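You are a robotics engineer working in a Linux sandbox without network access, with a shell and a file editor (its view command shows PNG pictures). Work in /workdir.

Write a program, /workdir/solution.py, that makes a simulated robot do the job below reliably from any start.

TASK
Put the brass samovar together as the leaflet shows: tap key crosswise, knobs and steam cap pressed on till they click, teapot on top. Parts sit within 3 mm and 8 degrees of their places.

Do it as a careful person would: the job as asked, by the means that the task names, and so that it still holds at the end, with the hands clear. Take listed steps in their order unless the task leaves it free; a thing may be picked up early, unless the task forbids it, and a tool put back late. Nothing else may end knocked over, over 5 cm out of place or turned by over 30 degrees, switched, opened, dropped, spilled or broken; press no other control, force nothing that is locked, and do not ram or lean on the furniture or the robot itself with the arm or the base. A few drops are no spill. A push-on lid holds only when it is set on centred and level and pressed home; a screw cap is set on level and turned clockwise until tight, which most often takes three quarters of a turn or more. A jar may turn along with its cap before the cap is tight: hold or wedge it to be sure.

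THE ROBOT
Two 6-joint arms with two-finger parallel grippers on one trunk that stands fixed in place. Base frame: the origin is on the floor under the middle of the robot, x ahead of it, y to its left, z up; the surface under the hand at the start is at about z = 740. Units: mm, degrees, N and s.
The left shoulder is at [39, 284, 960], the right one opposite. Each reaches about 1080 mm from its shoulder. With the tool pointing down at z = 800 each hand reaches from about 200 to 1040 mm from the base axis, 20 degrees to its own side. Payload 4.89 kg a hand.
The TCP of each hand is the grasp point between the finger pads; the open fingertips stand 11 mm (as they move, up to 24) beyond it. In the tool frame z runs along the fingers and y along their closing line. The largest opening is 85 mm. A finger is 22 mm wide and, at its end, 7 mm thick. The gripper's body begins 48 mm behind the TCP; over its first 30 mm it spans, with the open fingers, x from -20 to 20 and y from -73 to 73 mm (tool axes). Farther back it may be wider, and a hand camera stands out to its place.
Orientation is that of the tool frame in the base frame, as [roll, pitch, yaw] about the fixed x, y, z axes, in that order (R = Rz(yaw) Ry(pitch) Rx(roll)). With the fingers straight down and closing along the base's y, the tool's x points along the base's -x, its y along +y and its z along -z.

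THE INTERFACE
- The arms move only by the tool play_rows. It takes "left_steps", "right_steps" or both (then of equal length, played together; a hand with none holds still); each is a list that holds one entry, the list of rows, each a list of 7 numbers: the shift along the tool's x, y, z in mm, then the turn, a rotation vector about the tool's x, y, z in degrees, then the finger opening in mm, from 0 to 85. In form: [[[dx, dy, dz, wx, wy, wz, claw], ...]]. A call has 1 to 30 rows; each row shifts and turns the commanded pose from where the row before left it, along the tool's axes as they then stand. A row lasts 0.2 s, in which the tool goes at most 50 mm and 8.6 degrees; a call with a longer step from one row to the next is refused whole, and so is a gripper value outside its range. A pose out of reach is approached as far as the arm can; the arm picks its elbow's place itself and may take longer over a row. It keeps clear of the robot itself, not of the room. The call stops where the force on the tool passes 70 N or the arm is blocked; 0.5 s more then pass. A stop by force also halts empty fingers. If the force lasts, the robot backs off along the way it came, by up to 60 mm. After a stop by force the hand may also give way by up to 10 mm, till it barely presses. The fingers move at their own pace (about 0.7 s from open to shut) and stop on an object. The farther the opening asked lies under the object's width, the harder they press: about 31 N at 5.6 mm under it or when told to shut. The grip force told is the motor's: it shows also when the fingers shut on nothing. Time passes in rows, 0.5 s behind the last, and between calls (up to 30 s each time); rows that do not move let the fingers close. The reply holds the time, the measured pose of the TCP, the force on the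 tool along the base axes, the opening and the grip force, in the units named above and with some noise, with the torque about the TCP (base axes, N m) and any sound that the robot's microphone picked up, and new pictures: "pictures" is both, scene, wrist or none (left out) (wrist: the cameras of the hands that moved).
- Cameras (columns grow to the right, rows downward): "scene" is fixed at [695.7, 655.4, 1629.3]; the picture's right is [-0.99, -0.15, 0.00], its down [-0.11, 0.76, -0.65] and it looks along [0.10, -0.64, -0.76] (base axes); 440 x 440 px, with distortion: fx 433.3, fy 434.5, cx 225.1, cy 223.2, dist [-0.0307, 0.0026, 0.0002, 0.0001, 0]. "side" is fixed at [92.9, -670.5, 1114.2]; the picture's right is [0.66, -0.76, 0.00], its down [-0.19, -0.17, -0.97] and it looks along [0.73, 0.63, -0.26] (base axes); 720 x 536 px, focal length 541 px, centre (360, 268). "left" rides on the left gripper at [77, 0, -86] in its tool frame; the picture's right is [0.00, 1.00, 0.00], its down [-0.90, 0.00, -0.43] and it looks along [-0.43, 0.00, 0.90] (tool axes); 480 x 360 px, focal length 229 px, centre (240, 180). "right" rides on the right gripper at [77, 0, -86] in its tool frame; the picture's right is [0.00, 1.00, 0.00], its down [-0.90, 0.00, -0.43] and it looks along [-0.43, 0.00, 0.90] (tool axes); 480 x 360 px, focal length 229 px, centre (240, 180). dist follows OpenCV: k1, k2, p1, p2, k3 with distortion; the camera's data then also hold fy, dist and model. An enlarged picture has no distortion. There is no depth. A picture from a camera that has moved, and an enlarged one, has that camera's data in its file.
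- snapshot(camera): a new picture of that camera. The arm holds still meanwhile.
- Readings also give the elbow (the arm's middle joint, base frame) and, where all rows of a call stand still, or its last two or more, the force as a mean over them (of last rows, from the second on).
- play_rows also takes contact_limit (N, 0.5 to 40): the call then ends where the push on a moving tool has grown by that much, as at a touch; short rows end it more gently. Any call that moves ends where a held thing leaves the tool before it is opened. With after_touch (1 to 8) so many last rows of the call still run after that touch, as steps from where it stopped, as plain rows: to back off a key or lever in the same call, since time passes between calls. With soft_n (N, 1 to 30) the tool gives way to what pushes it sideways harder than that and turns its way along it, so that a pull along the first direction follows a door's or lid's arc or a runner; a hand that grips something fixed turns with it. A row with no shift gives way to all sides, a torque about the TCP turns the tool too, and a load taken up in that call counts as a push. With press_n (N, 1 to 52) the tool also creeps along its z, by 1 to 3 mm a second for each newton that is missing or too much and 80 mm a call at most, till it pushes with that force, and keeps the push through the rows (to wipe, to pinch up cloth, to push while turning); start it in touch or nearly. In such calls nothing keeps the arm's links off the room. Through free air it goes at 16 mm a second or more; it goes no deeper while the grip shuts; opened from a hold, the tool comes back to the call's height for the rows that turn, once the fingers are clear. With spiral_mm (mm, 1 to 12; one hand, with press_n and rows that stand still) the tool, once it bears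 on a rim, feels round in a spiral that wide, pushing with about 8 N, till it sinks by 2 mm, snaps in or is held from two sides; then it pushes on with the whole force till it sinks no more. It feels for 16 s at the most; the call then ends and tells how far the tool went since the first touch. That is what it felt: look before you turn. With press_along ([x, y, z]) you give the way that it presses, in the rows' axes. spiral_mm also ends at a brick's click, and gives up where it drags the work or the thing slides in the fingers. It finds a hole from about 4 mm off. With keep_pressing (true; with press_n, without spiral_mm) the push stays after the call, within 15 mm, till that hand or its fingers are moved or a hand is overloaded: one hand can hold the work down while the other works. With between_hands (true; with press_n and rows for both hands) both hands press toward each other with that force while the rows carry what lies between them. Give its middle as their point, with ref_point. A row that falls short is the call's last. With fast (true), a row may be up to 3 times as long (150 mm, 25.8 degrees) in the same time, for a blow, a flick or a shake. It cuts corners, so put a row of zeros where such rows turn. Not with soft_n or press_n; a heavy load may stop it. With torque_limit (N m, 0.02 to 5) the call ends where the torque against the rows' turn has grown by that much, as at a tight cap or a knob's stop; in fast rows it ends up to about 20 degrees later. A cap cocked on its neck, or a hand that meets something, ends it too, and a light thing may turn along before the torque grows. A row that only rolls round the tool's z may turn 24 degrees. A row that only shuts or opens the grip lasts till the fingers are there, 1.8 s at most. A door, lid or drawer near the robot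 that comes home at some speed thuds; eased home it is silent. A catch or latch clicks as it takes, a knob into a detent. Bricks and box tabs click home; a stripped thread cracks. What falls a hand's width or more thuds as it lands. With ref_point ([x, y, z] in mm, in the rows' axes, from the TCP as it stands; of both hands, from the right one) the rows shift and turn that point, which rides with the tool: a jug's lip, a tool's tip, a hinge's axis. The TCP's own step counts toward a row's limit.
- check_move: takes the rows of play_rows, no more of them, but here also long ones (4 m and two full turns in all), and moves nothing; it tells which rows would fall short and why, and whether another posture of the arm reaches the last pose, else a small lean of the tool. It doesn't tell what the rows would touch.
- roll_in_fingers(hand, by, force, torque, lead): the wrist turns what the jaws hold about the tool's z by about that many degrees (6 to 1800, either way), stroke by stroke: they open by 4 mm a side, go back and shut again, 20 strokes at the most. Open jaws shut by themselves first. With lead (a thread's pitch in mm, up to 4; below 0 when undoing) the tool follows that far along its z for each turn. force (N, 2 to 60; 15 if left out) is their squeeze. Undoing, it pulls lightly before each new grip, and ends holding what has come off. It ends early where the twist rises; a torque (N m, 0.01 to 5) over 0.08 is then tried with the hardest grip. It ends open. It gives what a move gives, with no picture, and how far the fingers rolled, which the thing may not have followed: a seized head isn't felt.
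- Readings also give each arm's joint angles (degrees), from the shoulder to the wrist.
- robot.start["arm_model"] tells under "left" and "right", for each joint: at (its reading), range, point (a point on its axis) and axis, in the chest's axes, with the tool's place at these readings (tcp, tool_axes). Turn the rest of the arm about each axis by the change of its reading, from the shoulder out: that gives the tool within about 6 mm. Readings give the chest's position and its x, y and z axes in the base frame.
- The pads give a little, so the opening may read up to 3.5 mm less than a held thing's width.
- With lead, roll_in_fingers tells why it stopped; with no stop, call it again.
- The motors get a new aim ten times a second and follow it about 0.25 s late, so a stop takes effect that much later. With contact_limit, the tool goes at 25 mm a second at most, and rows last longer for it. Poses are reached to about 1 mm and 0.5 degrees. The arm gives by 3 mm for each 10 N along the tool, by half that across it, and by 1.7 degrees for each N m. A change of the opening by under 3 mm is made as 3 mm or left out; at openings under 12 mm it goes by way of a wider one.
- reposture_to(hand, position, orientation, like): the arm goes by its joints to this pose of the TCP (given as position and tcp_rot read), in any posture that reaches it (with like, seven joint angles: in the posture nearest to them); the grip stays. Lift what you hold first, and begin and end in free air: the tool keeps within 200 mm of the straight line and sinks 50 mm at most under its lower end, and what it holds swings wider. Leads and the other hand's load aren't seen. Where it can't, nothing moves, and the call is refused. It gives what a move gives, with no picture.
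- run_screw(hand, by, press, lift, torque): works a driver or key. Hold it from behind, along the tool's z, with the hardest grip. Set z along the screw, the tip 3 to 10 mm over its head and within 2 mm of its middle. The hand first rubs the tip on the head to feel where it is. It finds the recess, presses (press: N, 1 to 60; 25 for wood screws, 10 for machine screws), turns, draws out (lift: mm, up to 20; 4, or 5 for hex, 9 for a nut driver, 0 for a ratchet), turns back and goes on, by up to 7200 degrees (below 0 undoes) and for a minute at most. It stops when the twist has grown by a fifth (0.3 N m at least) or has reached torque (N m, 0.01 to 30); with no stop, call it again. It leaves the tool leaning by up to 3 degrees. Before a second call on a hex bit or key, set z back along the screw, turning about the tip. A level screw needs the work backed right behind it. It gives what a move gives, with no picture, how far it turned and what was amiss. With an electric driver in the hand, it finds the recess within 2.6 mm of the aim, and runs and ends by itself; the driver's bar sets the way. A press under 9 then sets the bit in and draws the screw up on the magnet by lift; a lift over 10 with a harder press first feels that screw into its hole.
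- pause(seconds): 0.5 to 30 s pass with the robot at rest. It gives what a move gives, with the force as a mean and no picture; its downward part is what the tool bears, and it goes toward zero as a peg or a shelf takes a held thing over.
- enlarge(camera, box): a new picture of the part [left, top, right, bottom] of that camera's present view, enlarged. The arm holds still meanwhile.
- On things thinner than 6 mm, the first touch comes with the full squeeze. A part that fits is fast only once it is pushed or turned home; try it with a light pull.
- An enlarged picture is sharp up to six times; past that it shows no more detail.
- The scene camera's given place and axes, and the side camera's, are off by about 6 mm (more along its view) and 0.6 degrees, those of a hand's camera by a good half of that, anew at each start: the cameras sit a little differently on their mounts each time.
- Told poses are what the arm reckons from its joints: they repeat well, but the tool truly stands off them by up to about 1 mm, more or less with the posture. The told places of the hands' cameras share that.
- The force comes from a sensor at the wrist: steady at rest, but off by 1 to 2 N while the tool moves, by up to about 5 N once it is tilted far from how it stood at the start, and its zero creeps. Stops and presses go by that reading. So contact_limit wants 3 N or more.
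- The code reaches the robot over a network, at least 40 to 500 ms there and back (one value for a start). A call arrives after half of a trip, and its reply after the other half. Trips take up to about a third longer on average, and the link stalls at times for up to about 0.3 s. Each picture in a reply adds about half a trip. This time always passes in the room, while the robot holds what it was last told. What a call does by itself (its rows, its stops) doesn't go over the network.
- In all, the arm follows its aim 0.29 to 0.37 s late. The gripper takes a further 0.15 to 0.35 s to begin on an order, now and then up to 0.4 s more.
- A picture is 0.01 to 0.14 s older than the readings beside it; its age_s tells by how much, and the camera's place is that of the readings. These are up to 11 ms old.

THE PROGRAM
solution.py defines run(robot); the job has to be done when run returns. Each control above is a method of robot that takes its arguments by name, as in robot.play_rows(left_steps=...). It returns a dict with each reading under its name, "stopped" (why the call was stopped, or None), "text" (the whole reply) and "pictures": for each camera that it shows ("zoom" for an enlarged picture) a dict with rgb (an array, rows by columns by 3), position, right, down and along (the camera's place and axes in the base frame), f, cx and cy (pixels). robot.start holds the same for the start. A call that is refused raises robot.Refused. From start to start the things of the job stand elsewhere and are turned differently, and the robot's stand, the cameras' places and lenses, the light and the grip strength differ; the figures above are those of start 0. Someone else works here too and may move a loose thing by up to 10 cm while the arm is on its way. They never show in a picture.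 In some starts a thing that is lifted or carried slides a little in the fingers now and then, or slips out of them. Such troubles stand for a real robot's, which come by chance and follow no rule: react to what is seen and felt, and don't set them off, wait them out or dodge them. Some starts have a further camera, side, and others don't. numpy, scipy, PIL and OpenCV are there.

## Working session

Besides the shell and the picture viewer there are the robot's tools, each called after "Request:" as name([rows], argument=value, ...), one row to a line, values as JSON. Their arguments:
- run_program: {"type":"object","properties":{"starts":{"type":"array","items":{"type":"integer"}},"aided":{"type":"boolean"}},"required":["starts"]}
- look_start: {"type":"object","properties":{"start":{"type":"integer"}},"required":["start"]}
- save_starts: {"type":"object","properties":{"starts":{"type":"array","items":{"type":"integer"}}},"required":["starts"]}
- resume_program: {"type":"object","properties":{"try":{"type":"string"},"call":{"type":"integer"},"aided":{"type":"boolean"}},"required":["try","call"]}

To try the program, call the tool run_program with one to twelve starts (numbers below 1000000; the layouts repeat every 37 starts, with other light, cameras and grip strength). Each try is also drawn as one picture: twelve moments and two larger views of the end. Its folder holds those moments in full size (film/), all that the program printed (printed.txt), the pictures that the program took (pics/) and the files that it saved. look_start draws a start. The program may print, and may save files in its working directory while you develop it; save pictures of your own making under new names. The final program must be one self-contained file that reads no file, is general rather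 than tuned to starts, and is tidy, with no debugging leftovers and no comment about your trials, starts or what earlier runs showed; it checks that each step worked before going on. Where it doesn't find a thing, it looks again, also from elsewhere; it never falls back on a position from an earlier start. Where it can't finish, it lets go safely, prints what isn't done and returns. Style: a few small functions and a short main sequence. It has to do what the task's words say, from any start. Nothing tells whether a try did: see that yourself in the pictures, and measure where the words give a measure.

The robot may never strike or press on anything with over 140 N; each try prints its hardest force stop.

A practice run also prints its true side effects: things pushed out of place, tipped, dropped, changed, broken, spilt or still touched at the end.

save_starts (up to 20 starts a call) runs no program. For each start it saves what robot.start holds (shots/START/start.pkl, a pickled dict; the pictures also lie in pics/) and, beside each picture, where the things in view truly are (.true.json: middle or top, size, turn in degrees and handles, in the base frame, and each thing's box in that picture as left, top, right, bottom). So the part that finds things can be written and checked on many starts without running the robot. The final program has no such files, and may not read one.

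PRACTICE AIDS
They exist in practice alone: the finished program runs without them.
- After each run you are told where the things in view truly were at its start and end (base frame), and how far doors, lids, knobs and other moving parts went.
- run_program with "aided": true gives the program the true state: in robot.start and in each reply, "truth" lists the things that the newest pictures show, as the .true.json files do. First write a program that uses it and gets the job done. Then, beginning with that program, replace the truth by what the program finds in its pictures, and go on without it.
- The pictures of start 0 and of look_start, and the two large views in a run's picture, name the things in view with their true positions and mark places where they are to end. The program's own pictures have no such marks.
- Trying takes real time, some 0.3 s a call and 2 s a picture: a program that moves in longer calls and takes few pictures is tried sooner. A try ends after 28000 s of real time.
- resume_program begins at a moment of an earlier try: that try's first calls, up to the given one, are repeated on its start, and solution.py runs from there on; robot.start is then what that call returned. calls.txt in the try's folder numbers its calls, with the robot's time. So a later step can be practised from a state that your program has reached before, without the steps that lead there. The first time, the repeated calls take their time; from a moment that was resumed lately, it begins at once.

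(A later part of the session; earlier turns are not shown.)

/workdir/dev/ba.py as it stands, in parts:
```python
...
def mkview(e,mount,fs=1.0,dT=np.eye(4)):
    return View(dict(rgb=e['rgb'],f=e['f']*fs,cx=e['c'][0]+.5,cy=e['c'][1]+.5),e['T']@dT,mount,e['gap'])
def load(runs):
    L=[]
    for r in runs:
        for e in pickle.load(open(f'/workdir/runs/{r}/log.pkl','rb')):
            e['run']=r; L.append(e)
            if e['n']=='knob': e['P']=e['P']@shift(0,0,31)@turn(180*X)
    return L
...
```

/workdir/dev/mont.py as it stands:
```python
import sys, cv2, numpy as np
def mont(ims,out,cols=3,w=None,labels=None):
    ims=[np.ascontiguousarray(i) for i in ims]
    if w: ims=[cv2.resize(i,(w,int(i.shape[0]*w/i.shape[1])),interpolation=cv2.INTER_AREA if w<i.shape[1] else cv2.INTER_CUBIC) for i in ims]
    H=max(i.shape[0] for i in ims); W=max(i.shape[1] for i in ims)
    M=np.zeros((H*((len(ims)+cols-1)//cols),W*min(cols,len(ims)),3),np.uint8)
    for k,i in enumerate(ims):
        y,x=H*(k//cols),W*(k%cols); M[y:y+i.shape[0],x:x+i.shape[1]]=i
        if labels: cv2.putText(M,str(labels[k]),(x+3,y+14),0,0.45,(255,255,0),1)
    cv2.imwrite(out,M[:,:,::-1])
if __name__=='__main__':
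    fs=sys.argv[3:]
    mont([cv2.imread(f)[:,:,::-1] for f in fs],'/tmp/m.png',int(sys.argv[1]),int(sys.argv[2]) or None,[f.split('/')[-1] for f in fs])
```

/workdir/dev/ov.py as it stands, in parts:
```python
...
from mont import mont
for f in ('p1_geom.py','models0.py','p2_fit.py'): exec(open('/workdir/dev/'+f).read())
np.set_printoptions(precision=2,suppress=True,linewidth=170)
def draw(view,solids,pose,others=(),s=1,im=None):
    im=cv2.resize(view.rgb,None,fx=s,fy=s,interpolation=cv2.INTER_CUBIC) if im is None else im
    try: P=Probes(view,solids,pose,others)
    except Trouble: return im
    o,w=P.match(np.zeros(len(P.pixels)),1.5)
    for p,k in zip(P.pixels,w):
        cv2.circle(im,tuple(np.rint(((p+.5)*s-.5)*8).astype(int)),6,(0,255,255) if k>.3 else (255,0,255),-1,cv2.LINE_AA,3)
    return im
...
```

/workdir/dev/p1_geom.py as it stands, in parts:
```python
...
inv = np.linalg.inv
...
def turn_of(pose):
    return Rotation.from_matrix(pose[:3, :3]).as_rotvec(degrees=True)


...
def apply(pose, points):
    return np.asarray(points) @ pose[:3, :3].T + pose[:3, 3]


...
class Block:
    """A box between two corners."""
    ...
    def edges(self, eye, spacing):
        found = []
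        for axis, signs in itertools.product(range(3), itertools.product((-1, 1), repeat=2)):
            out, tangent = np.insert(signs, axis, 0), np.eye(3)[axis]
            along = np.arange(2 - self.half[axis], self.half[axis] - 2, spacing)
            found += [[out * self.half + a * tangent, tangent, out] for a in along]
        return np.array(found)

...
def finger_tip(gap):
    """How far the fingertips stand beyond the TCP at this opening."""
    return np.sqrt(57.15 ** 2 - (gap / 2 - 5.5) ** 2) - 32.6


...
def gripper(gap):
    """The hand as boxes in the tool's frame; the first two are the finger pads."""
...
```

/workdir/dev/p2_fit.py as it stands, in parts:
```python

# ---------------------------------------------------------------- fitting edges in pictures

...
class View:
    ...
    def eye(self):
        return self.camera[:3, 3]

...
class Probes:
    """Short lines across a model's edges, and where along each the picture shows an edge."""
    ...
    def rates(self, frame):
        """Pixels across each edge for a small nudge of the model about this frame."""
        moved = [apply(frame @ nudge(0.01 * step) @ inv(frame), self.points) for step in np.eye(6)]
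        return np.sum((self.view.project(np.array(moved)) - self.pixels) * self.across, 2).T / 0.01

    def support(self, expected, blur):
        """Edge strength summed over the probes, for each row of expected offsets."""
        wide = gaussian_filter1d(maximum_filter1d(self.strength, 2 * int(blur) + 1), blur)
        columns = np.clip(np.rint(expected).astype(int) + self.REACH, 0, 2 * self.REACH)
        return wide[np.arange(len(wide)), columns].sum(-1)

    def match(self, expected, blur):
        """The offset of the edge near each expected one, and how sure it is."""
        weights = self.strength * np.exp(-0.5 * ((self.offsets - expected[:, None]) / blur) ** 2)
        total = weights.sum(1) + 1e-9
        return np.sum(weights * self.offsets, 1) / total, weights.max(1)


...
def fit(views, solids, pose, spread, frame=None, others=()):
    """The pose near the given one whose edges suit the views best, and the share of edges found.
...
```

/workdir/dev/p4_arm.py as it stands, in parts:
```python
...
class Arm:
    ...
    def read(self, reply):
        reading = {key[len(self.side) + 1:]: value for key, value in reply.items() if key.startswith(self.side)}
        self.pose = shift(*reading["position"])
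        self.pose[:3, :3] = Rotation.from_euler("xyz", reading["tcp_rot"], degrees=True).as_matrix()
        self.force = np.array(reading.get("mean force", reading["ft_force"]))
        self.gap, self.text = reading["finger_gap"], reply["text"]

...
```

View /tmp/m.png

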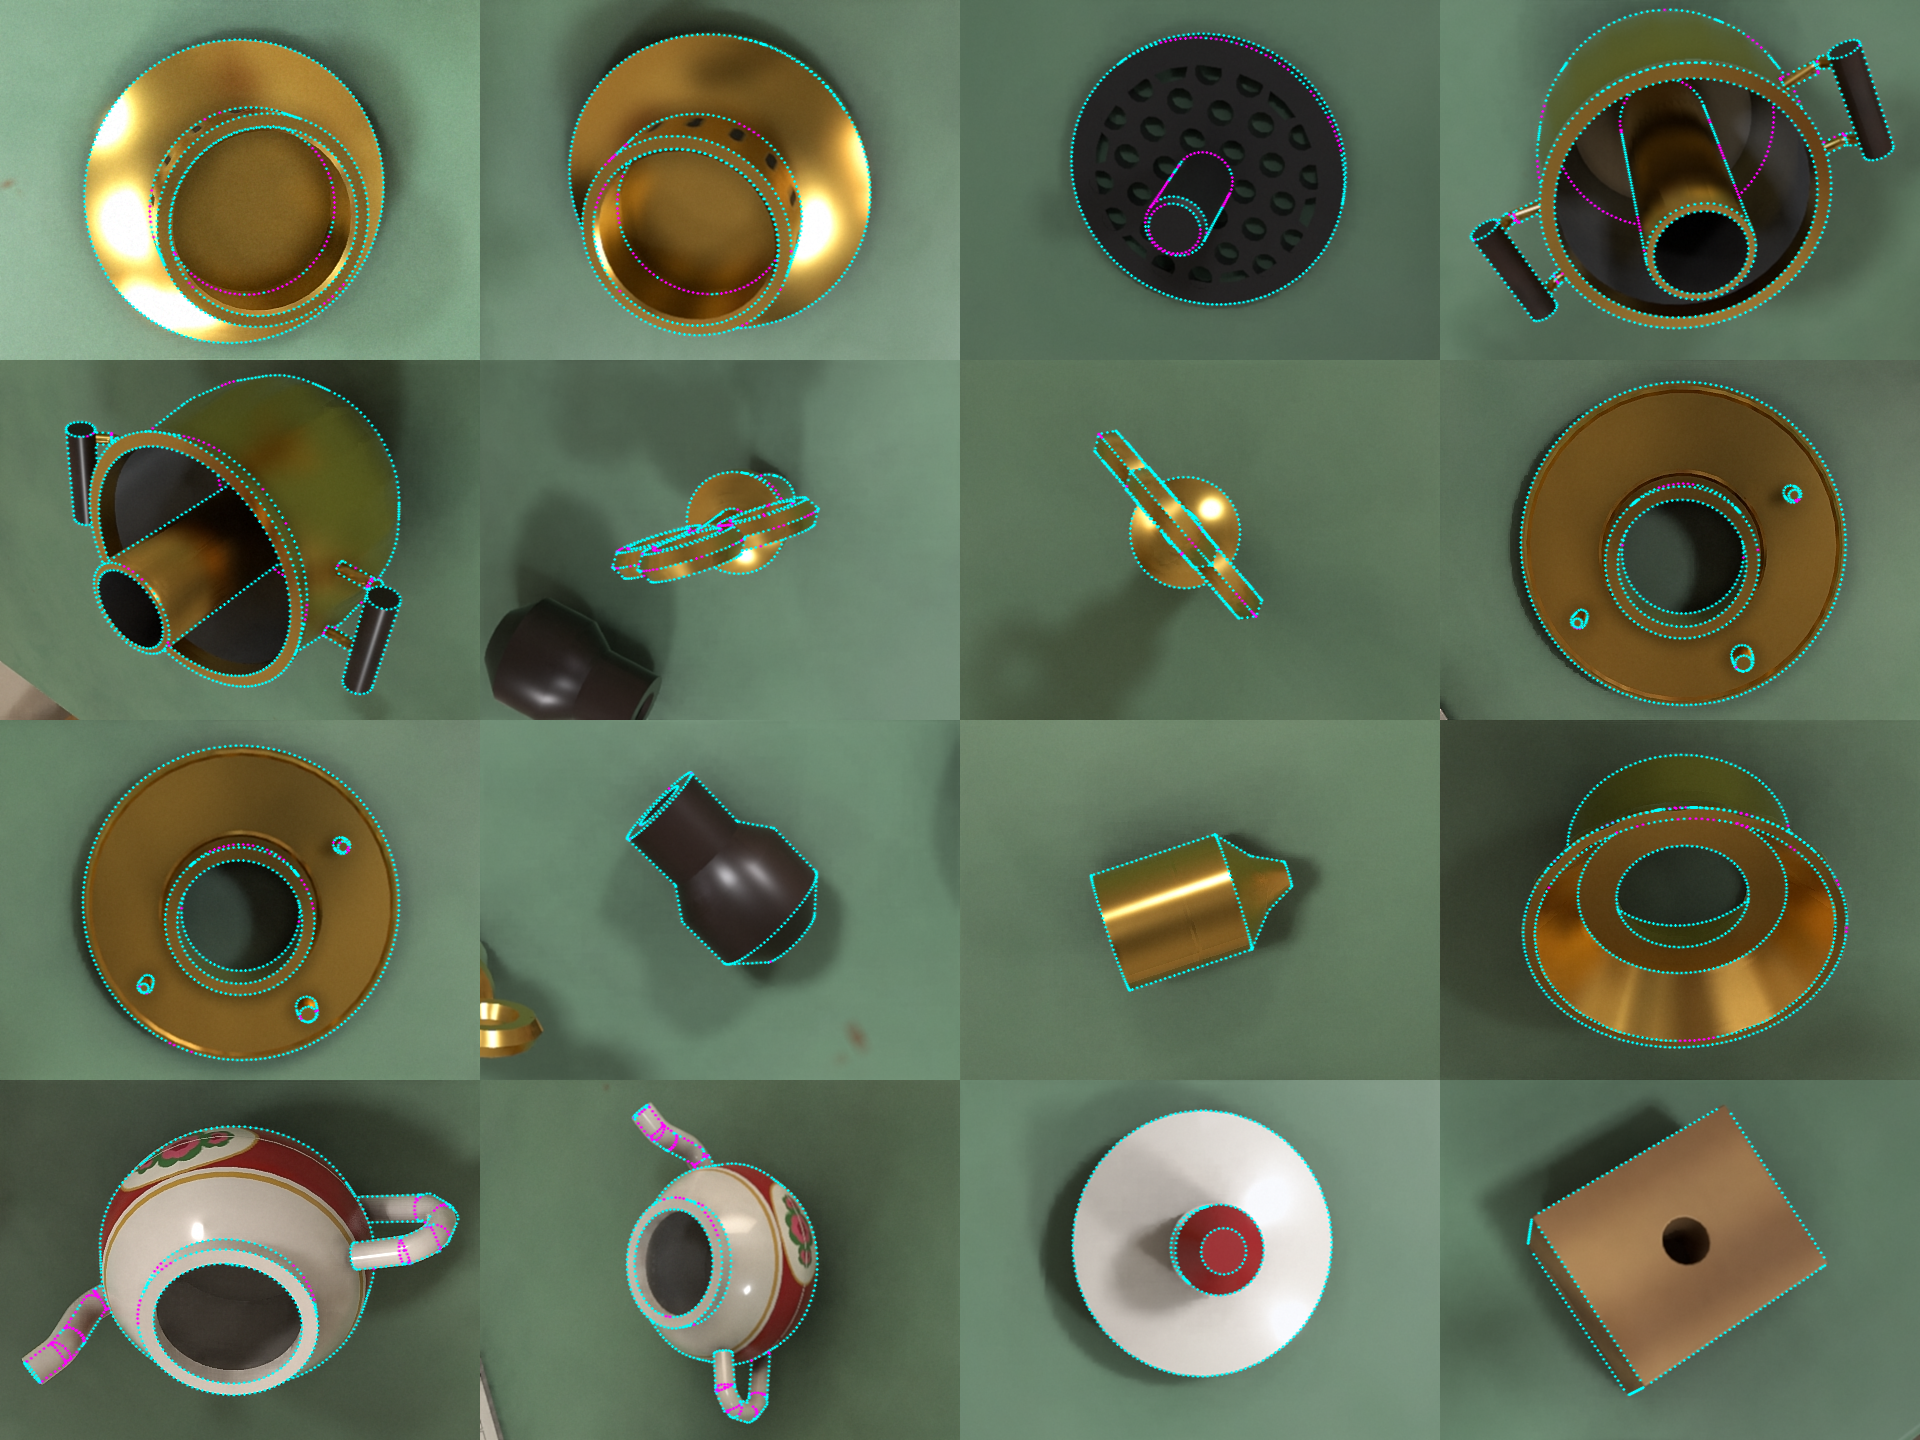

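```bash
cd /workdir/dev && cat > t2.py <<'E'
from ba import *
st=pickle.load(open('st.pkl','rb'))
L=[e for e in load(['006_start14','006_start19','006_start4','006_start9']) if e['n']=='pads']
ims=[]
for e in L[:3]+L[9:12]:
    v=mkview(e,st['mounts'][e['run'],e['side']]); print(e['gap'],e['f'])
    v.hand=([],np.eye(4))
    ims.append(draw(v,gripper(e['gap'])[:2],e['T']))
mont(ims,'/tmp/m.png',3,640)
E
python t2.py
```

```text
85.1 366.6
50.5 606.5
20.5 850.3
85.1 374.9
50.4 620.1
19.9 859.2
```

View /tmp/m.png

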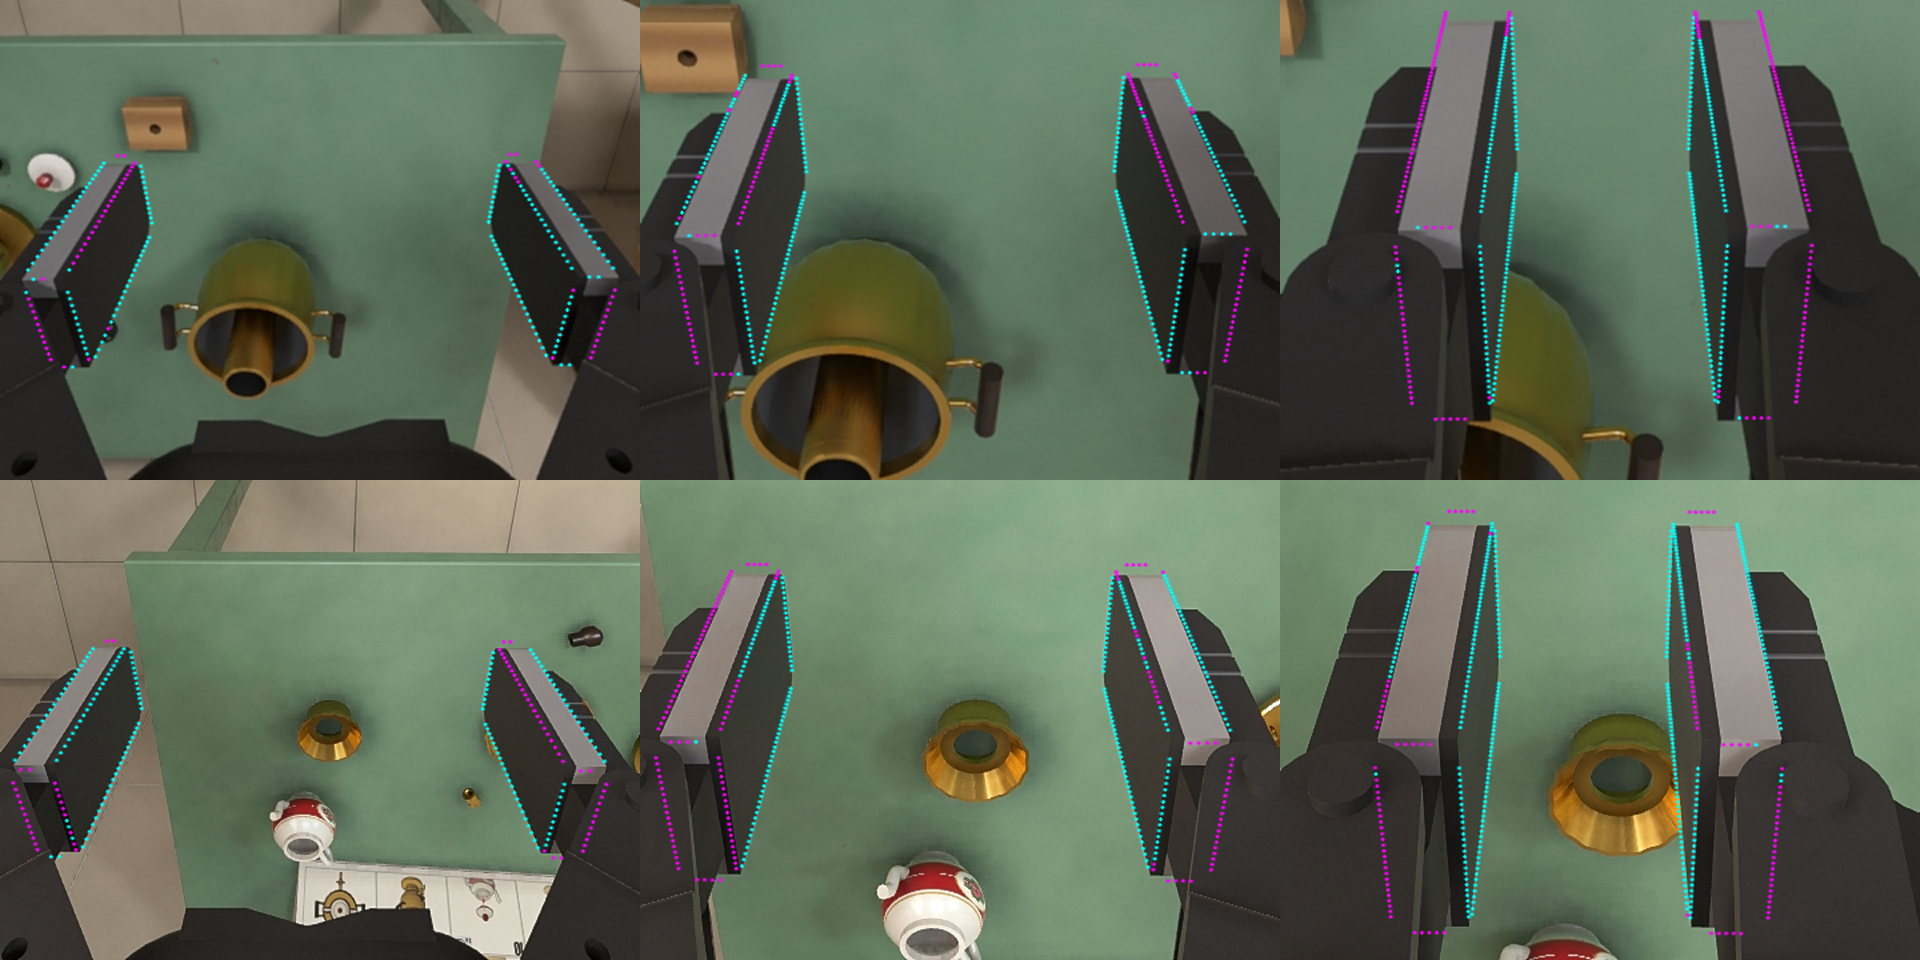

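```bash
cd /workdir/dev && cat > t3.py <<'E'
from ba import *
st=pickle.load(open('st.pkl','rb'))
L=[e for e in load(['006_start14','006_start19','006_start4','006_start9']) if e['n']=='pads']
class Wire:
    frame=np.eye(4)
    def __init__(s,a,b): s.a,s.b=np.array(a,float),np.array(b,float)
    def edges(s,eye,sp):
        t=np.linspace(0,1,25)[:,None]; return np.stack(np.broadcast_arrays(s.a+t*(s.b-s.a),s.b-s.a,X),1)
    def hides(s,p,e): return np.zeros(len(p),bool)
W=dict(far=((-11,0,-34),(-11,0,-4),0),tip=((-8,0,0),(8,0,0),2),grey=((11,1.5,-34),(11,1.5,-4),1),outer=((11,7,-34),(11,7,-4),1),end=((11,2.5,-1.8),(11,6,-1.8),2),rear=((11,2.5,-37.5),(11,6,-37.5),2),near=((11,0,-34),(11,0,-4),1))
for name,(a,b,ax) in W.items():
  for g in range(3):
    out=[]
    for e in L[g::3]:
        v=mkview(e,st['mounts'][e['run'],e['side']],st['fs']); v.hand=([],np.eye(4))
        for s in (-1,1):
            f=lambda p:(p[0],s*(p[1]+e['gap']/2),p[2]+finger_tip(e['gap']))
            try: pr=Probes(v,[Wire(f(a),f(b))],e['T'])
            except Trouble: out.append(np.nan); continue
            r=pr.rates(e['T'])[:,ax]*(s if ax==1 else 1)
            t=np.arange(-1.5,1.5,.03)*(1 if ax==1 else 1.5); sup=pr.support(t[:,None]*r,.9); k=t[sup.argmax()]
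            o,w=pr.match(k*r,1.2); out.append((o*w/r).sum()/w.sum() if w.mean()>.2 else np.nan)
    print(name,g,'%.2f %.2f'%(np.nanmedian(out),np.nanstd(out)),np.array(out))
E
python t3.py 2>/dev/null
```

```text
far 0 0.52 0.61 [ 0.64  0.8   0.43  0.66  1.55 -1.29  0.42  0.64  0.36  0.53  0.8   0.52  0.02 -0.54  0.71  0.51]
far 1 0.10 0.97 [ 0.06  0.31 -0.33  0.13  2.31 -2.84 -0.13  0.21  0.07  0.3   0.5   0.2  -0.12 -0.96  0.4   0.01]
far 2 0.04 1.05 [-0.18  0.13 -1.23 -0.15   nan   nan  1.24  2.58 -0.05  0.68  0.45 -0.37  0.39 -1.97  0.77 -0.56]
tip 0 -0.59 0.75 [-1.25 -1.37 -0.62 -0.91 -2.54  1.01  0.23 -0.14 -0.56 -0.82 -0.41 -0.3  -0.66 -0.06 -0.83 -0.44]
tip 1 -0.31 1.28 [-0.75 -0.85  0.05 -0.54 -3.75  3.04  0.72  0.12 -0.39 -0.76 -0.24 -0.03 -0.79  0.43 -0.72 -0.15]
tip 2 -0.48 1.21 [-0.48 -0.71  1.06 -0.29   nan -2.54 -1.18 -3.   -0.14 -1.48 -0.31  0.39 -1.53  1.66 -1.16  0.24]
grey 0 0.22 0.34 [ 0.25  0.33  0.24  0.35  0.72 -0.75  0.21  0.31  0.11  0.2   0.29  0.17 -0.28 -0.45  0.24  0.08]
grey 1 0.04 0.32 [ 0.04  0.09 -0.02  0.13  0.77 -0.89  0.    0.15  0.04  0.13  0.14  0.05 -0.13 -0.35  0.15 -0.05]
grey 2 0.03 0.33 [ 0.03  0.04 -0.07  0.09  0.92 -0.82  0.21  0.36  0.02  0.13  0.08  0.    0.03 -0.18  0.13 -0.09]
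outer 0 -0.12 0.33 [-0.06  0.03 -0.16 -0.06  0.28 -1.11 -0.18 -0.07 -0.23 -0.17  0.02 -0.1  -0.62 -0.79 -0.04 -0.14]
outer 1 -0.33 0.32 [-0.33 -0.3  -0.47 -0.33  0.29 -1.32 -0.42 -0.29 -0.37 -0.31 -0.22 -0.31 -0.54 -0.77 -0.21 -0.4 ]
outer 2 -0.38 0.33 [-0.38 -0.36 -0.53 -0.37  0.45 -1.27 -0.24 -0.1  -0.41 -0.31 -0.31 -0.39 -0.42 -0.63 -0.28 -0.46]
end 0 -1.80 0.45 [-1.88 -1.89 -2.13 -1.75 -2.6  -1.94 -1.08 -1.02 -1.78 -1.82 -1.19 -1.18 -2.32 -2.19 -1.75 -1.47]
end 1 -1.90 0.49 [-2.15 -2.02 -1.78 -1.91 -2.67 -2.18 -0.91 -1.09 -1.88 -1.93 -1.42 -1.35 -2.58 -2.49 -1.62 -1.59]
end 2 -1.97 0.47 [-2.21 -2.17 -1.95 -2.06 -2.65 -2.37 -1.19 -1.2  -1.97 -1.97 -1.4  -1.41 -2.66 -2.61 -1.76 -1.68]
rear 0 -0.13 0.42 [-0.44 -0.31 -0.16 -0.21 -0.79 -0.33  0.71  0.67 -0.11 -0.11  0.52  0.31 -0.45 -0.52  0.03 -0.09]
rear 1 -0.21 0.53 [-1.53 -0.36 -0.2  -0.24 -0.64 -0.44  0.66  0.57 -0.16 -0.21  0.35  0.31 -0.67 -0.61 -0.01 -0.  ]
rear 2 -0.28 0.41 [-0.49 -0.47 -0.3  -0.34 -0.72 -0.56  0.53  0.51 -0.22 -0.26  0.33  0.31 -0.75 -0.69 -0.1  -0.09]
near 0 1.62 0.51 [1.72 0.33 1.72 0.29 0.68 0.75 1.68 1.79 1.6  1.67 1.76 1.65 1.22 1.05 1.71 1.57]
near 1 1.53 0.30 [1.54 1.58 1.47 1.61 0.73 0.61 1.49 1.63 1.53 1.61 1.62 1.54 1.37 1.15 1.63 1.44]
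near 2 1.36 0.63 [ 1.52  1.54  1.42 -0.01  0.87  0.68  0.12  0.28  1.51  0.05  1.57  1.5   1.53  1.31  0.08  1.4 ]
```

```bash
cd /workdir/dev && python - <<'E'
s=open('p1_geom.py').read()
s=s.replace("along = np.arange(2 - self.half[axis], self.half[axis] - 2, spacing)","along = np.arange(1 - self.half[axis], self.half[axis] - 1, spacing)")
open('p1_geom.py','w').write(s)
E
cat > t4.py <<'E'
from ba import *
st=pickle.load(open('st.pkl','rb'))
L=[e for e in load(['006_start14','006_start19','006_start4','006_start9']) if e['n']=='pads']
def pad_faces(gap):
    tip,y=finger_tip(gap),gap/2
    return [b for s in(-1,1) for b in (Block((-11,s*y,tip-37.7),(11,s*y,tip-.4)),Block((11,s*(y+1.5),tip-37.7),(11,s*(y+6.65),tip-3.7)))]
ims=[]
for e in L:
    v=mkview(e,e['mount']); v.hand=([],np.eye(4))
    t=time.time()
    P,s=fit([v],pad_faces(e['gap']),e['T'],np.array([3,3,3,.35,.35,.35]),v.camera)
    m=inv(P)@v.camera; b=st['mounts'][e['run'],e['side']]
    d=m@inv(b)
    print(e['run'],e['side'],e['gap'],'%.2f'%s,'tcp err',apply(d,[0,0,15]),'at 70',apply(d,[0,0,70])-[0,0,70],'rot',turn_of(d),'told rot err',turn_of(e['mount']@inv(b)),'%.2f'%(time.time()-t))
    ims.append(draw(v,pad_faces(e['gap']),P))
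mont(ims[1::4],'/tmp/m.png',3,480)
E
python t4.py 2>/dev/null
```

```text
006_start14 left 85.1 0.79 tcp err [-0.26 -0.03 15.36] at 70 [-0.11 -0.02  0.36] rot [-0.01  0.16  0.02] told rot err [ 0.08  0.37 -0.17] 0.05
006_start14 left 50.5 0.79 tcp err [ 0.07 -0.02 15.01] at 70 [0.18 0.   0.01] rot [-0.02  0.11  0.03] told rot err [ 0.08  0.37 -0.17] 0.09
006_start14 left 20.5 0.86 tcp err [ 0.2  -0.01 14.9 ] at 70 [ 0.25 -0.01 -0.1 ] rot [-0.    0.05  0.03] told rot err [ 0.08  0.37 -0.17] 0.12
006_start14 right 85.1 0.82 tcp err [-0.09 -0.07 15.04] at 70 [ 0.23 -0.01  0.04] rot [-0.06  0.33 -0.08] told rot err [-0.27  0.4  -0.02] 0.06
006_start14 right 50.5 0.83 tcp err [ 0.22 -0.07 14.63] at 70 [ 0.33 -0.04 -0.37] rot [-0.03  0.11 -0.04] told rot err [-0.27  0.4  -0.02] 0.07
006_start14 right 20.5 0.88 tcp err [ 0.51 -0.07 14.32] at 70 [ 0.47 -0.04 -0.68] rot [-0.02 -0.03 -0.06] told rot err [-0.27  0.4  -0.02] 0.09
006_start19 left 85.1 0.81 tcp err [ 0.08  0.77 14.92] at 70 [-0.09  0.66 -0.08] rot [ 0.11 -0.17  0.24] told rot err [ 0.29 -0.22  0.14] 0.04
006_start19 left 50.4 0.85 tcp err [ 0.39  0.8  14.69] at 70 [ 0.28  0.67 -0.31] rot [ 0.13 -0.11  0.28] told rot err [ 0.29 -0.22  0.14] 0.06
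006_start19 left 20.3 0.89 tcp err [ 0.21  0.8  15.05] at 70 [0.19 0.67 0.05] rot [ 0.13 -0.02  0.3 ] told rot err [ 0.29 -0.22  0.14] 0.10
006_start19 right 85.1 0.83 tcp err [-0.2  -0.08 14.13] at 70 [-0.19 -0.08 -0.87] rot [-0.01  0.01 -0.06] told rot err [-0.07 -0.01  0.04] 0.05
006_start19 right 50.4 0.83 tcp err [ 0.11 -0.07 13.86] at 70 [ 0.09 -0.07 -1.14] rot [-0.   -0.02 -0.08] told rot err [-0.07 -0.01  0.04] 0.09
006_start19 right 19.9 0.85 tcp err [-0.86 -0.07 15.51] at 70 [-0.46 -0.05  0.5 ] rot [-0.03  0.42 -0.09] told rot err [-0.07 -0.01  0.04] 0.09
006_start4 left 85.2 0.81 tcp err [-0.05 -0.08 14.82] at 70 [ 0.   -0.02 -0.18] rot [-0.06  0.06 -0.17] told rot err [-0.01  0.16 -0.22] 0.04
006_start4 left 50.4 0.80 tcp err [ 0.09 -0.04 14.75] at 70 [ 0.16 -0.01 -0.25] rot [-0.04  0.07 -0.12] told rot err [-0.01  0.16 -0.22] 0.07
006_start4 left 20.4 0.88 tcp err [ 0.09 -0.04 14.8 ] at 70 [ 0.1  -0.03 -0.2 ] rot [-0.02  0.01 -0.05] told rot err [-0.01  0.16 -0.22] 0.09
006_start4 right 85.2 0.79 tcp err [-0.14  0.05 14.52] at 70 [ 0.16  0.08 -0.48] rot [-0.03  0.32 -0.06] told rot err [-0.25  0.44  0.05] 0.04
006_start4 right 50.4 0.79 tcp err [ 0.01  0.04 14.39] at 70 [ 0.21  0.02 -0.61] rot [0.02 0.21 0.  ] told rot err [-0.25  0.44  0.05] 0.13
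006_start4 right 20.4 0.87 tcp err [ 0.16  0.04 14.2 ] at 70 [ 0.3   0.02 -0.8 ] rot [ 0.02  0.14 -0.03] told rot err [-0.25  0.44  0.05] 0.11
006_start9 left 85.2 0.75 tcp err [ 0.52  0.12 14.47] at 70 [ 0.32  0.1  -0.53] rot [ 0.01 -0.21  0.01] told rot err [ 0.24 -0.31  0.14] 0.08
006_start9 left 50.4 0.78 tcp err [ 0.74  0.15 14.34] at 70 [ 0.53  0.17 -0.66] rot [-0.03 -0.22  0.06] told rot err [ 0.24 -0.31  0.14] 0.07
006_start9 left 20.4 0.83 tcp err [ 0.77  0.14 14.36] at 70 [ 0.56  0.14 -0.64] rot [-0.01 -0.22 -0.02] told rot err [ 0.24 -0.31  0.14] 0.14
006_start9 right 85.2 0.71 tcp err [-0.09  0.08 14.75] at 70 [ 0.12 -0.12 -0.25] rot [0.2  0.22 0.26] told rot err [0.42 0.36 0.29] 0.04
006_start9 right 50.4 0.73 tcp err [ 0.09  0.08 14.61] at 70 [ 0.24 -0.01 -0.39] rot [0.09 0.15 0.14] told rot err [0.42 0.36 0.29] 0.06
006_start9 right 20.4 0.81 tcp err [ 0.21  0.07 14.47] at 70 [ 0.25  0.   -0.53] rot [0.07 0.04 0.1 ] told rot err [0.42 0.36 0.29] 0.09
```

```bash
cd /workdir/dev && cat > t5.py <<'E'
from ov import *
def chroma(rgb):
    logs=np.log(cv2.GaussianBlur(rgb.astype(np.float32),(0,0),.8)+8)
    return logs[...,1:2]-logs[...,::2]
ims=[]
for s in range(20):
    st=pickle.load(open(f'/workdir/shots/{s}/start.pkl','rb'))
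    for side in('left','right'):
        rgb=st['pictures'][side]['rgb']; c=chroma(rgb)
        g=c[(c[...,0]>.08)&(c[...,1]<.45)]; ref=np.median(g,0)
        print(s,side,ref,np.percentile(g,[3,97],axis=0).T.ravel(),np.median(rgb[...,1]),len(g))
        d=c-ref
        F=np.maximum(-d[...,0]/(0.55*ref[0]),np.abs(d[...,1])/.25)>1
        if (s*2+(side=='left'))%7==0: ims+=[rgb,np.repeat(F[...,None],3,2).astype(np.uint8)*255]
mont(ims,'/tmp/m.png',4,400)
E
python t5.py 2>/dev/null
```

```text
0 left [0.26 0.2 ] [0.14 0.29 0.17 0.23] 124.0 71198
0 right [0.2  0.24] [0.13 0.22 0.21 0.26] 124.0 80376
1 left [ 0.24 -0.  ] [ 0.12  0.26 -0.03  0.02] 128.0 57426
1 right [0.15 0.17] [0.11 0.17 0.14 0.2 ] 151.0 80654
2 left [0.23 0.24] [0.12 0.25 0.21 0.27] 118.0 54744
2 right [0.27 0.23] [0.11 0.3  0.16 0.26] 106.0 78026
3 left [0.2  0.26] [0.11 0.22 0.24 0.3 ] 103.0 59645
3 right [0.21 0.25] [0.12 0.23 0.22 0.29] 105.0 55233
4 left [0.21 0.22] [0.14 0.23 0.19 0.24] 113.0 65844
4 right [0.2  0.21] [0.12 0.23 0.18 0.24] 112.0 71125
5 left [0.2  0.24] [0.13 0.22 0.21 0.26] 112.0 75626
5 right [0.2  0.23] [0.13 0.22 0.21 0.26] 119.0 67804
6 left [0.26 0.15] [0.14 0.29 0.12 0.17] 129.0 64580
6 right [0.21 0.18] [0.15 0.23 0.16 0.2 ] 129.0 79566
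7 left [0.2  0.26] [0.14 0.22 0.24 0.28] 144.0 87481
7 right [0.21 0.24] [0.13 0.24 0.2  0.27] 132.0 59480
8 left [0.19 0.23] [0.13 0.21 0.2  0.25] 132.0 82508
8 right [0.21 0.19] [0.13 0.25 0.16 0.23] 92.0 67805
9 left [0.23 0.15] [0.14 0.25 0.12 0.17] 108.0 83483
9 right [0.24 0.16] [0.15 0.27 0.13 0.19] 79.0 79344
10 left [0.24 0.17] [0.13 0.27 0.14 0.2 ] 114.0 57465
10 right [0.2  0.19] [0.12 0.23 0.16 0.23] 95.0 66762
11 left [0.22 0.17] [0.13 0.25 0.14 0.2 ] 117.0 61664
11 right [0.25 0.16] [0.13 0.28 0.13 0.2 ] 123.0 58745
12 left [0.22 0.19] [0.13 0.25 0.16 0.21] 126.0 76427
12 right [0.19 0.2 ] [0.12 0.22 0.17 0.23] 123.0 61846
13 left [0.19 0.26] [0.13 0.22 0.23 0.29] 103.0 92116
13 right [0.17 0.27] [0.12 0.2  0.24 0.31] 97.0 88226
14 left [0.22 0.19] [0.12 0.24 0.17 0.22] 101.0 62735
14 right [0.17 0.21] [0.12 0.2  0.19 0.25] 106.0 66308
15 left [0.17 0.3 ] [0.11 0.19 0.27 0.33] 126.0 49481
15 right [0.18 0.25] [0.11 0.21 0.21 0.29] 127.0 47920
16 left [0.14 0.23] [0.11 0.16 0.21 0.25] 121.0 69554
16 right [0.22 0.21] [0.13 0.25 0.18 0.25] 106.0 62838
17 left [0.2  0.24] [0.12 0.23 0.21 0.27] 103.0 71984
17 right [0.18 0.3 ] [0.11 0.2  0.27 0.33] 86.0 71128
18 left [0.21 0.19] [0.13 0.23 0.16 0.22] 109.0 66991
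18 right [0.22 0.18] [0.16 0.25 0.15 0.21] 91.0 89384
19 left [0.23 0.2 ] [0.12 0.25 0.16 0.24] 159.0 58643
19 right [0.19 0.22] [0.14 0.22 0.19 0.24] 125.0 65900
```

View /tmp/m.png

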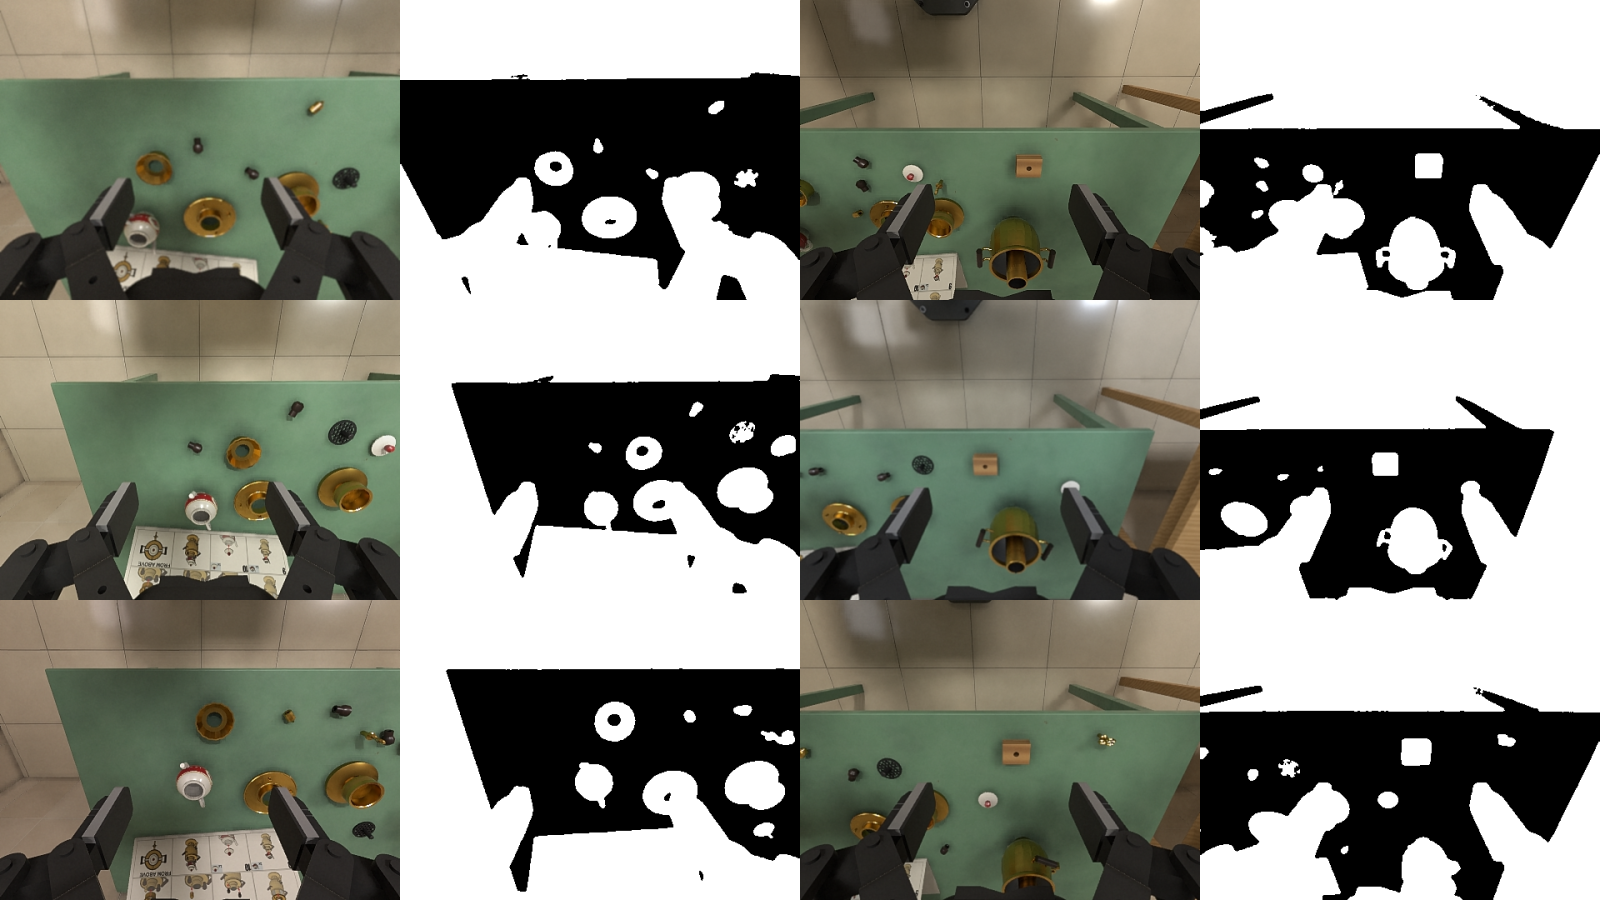

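```bash
cd /workdir/dev && cat > t6.py <<'E'
from ov import *
import json,glob
ims=[]
for s in range(20):
    st=pickle.load(open(f'/workdir/shots/{s}/start.pkl','rb'))
    gx,gy=np.meshgrid(np.arange(1300,480,-4.),np.arange(800,-800,-4.),indexing='ij'); G=np.stack([gx,gy,0*gx+740],-1)
    out=np.zeros(gx.shape+(3,),np.uint8)
    for cam in ('scene','left','right'):
        p=st['pictures'][cam]; R=np.array([p['right'],p['down'],p['along']]); l=(G-p['position'])@R.T
        px=l[...,:2]/np.maximum(l[...,2:],1)*p['f']+[p['cx'],p['cy']]
        im=cv2.remap(p['rgb'],px.astype(np.float32),None,1); ok=(im.max(-1)>70)
        if cam=='left': ok&=gy>0
        if cam=='right': ok&=gy<=0
        out[ok]=im[ok]
    for x in (550,1000,1100): cv2.line(out,(0,(1300-x)//4),(400,(1300-x)//4),(255,0,0),1)
    T={}
    for f in glob.glob(f'/workdir/shots/{s}/pics/*.true.json'):
        for t in json.load(open(f))['things']: T[t['name']+str(t['centre'])]=t
    for t in T.values(): cv2.circle(out,(int(800-t['centre'][1])//4,int(1300-t['centre'][0])//4),2,(0,255,255),-1)
    ims.append(out)
mont(ims,'/tmp/m.png',4,None,list(range(20)))
E
python t6.py 2>/dev/null
```

```text
(no output)
```

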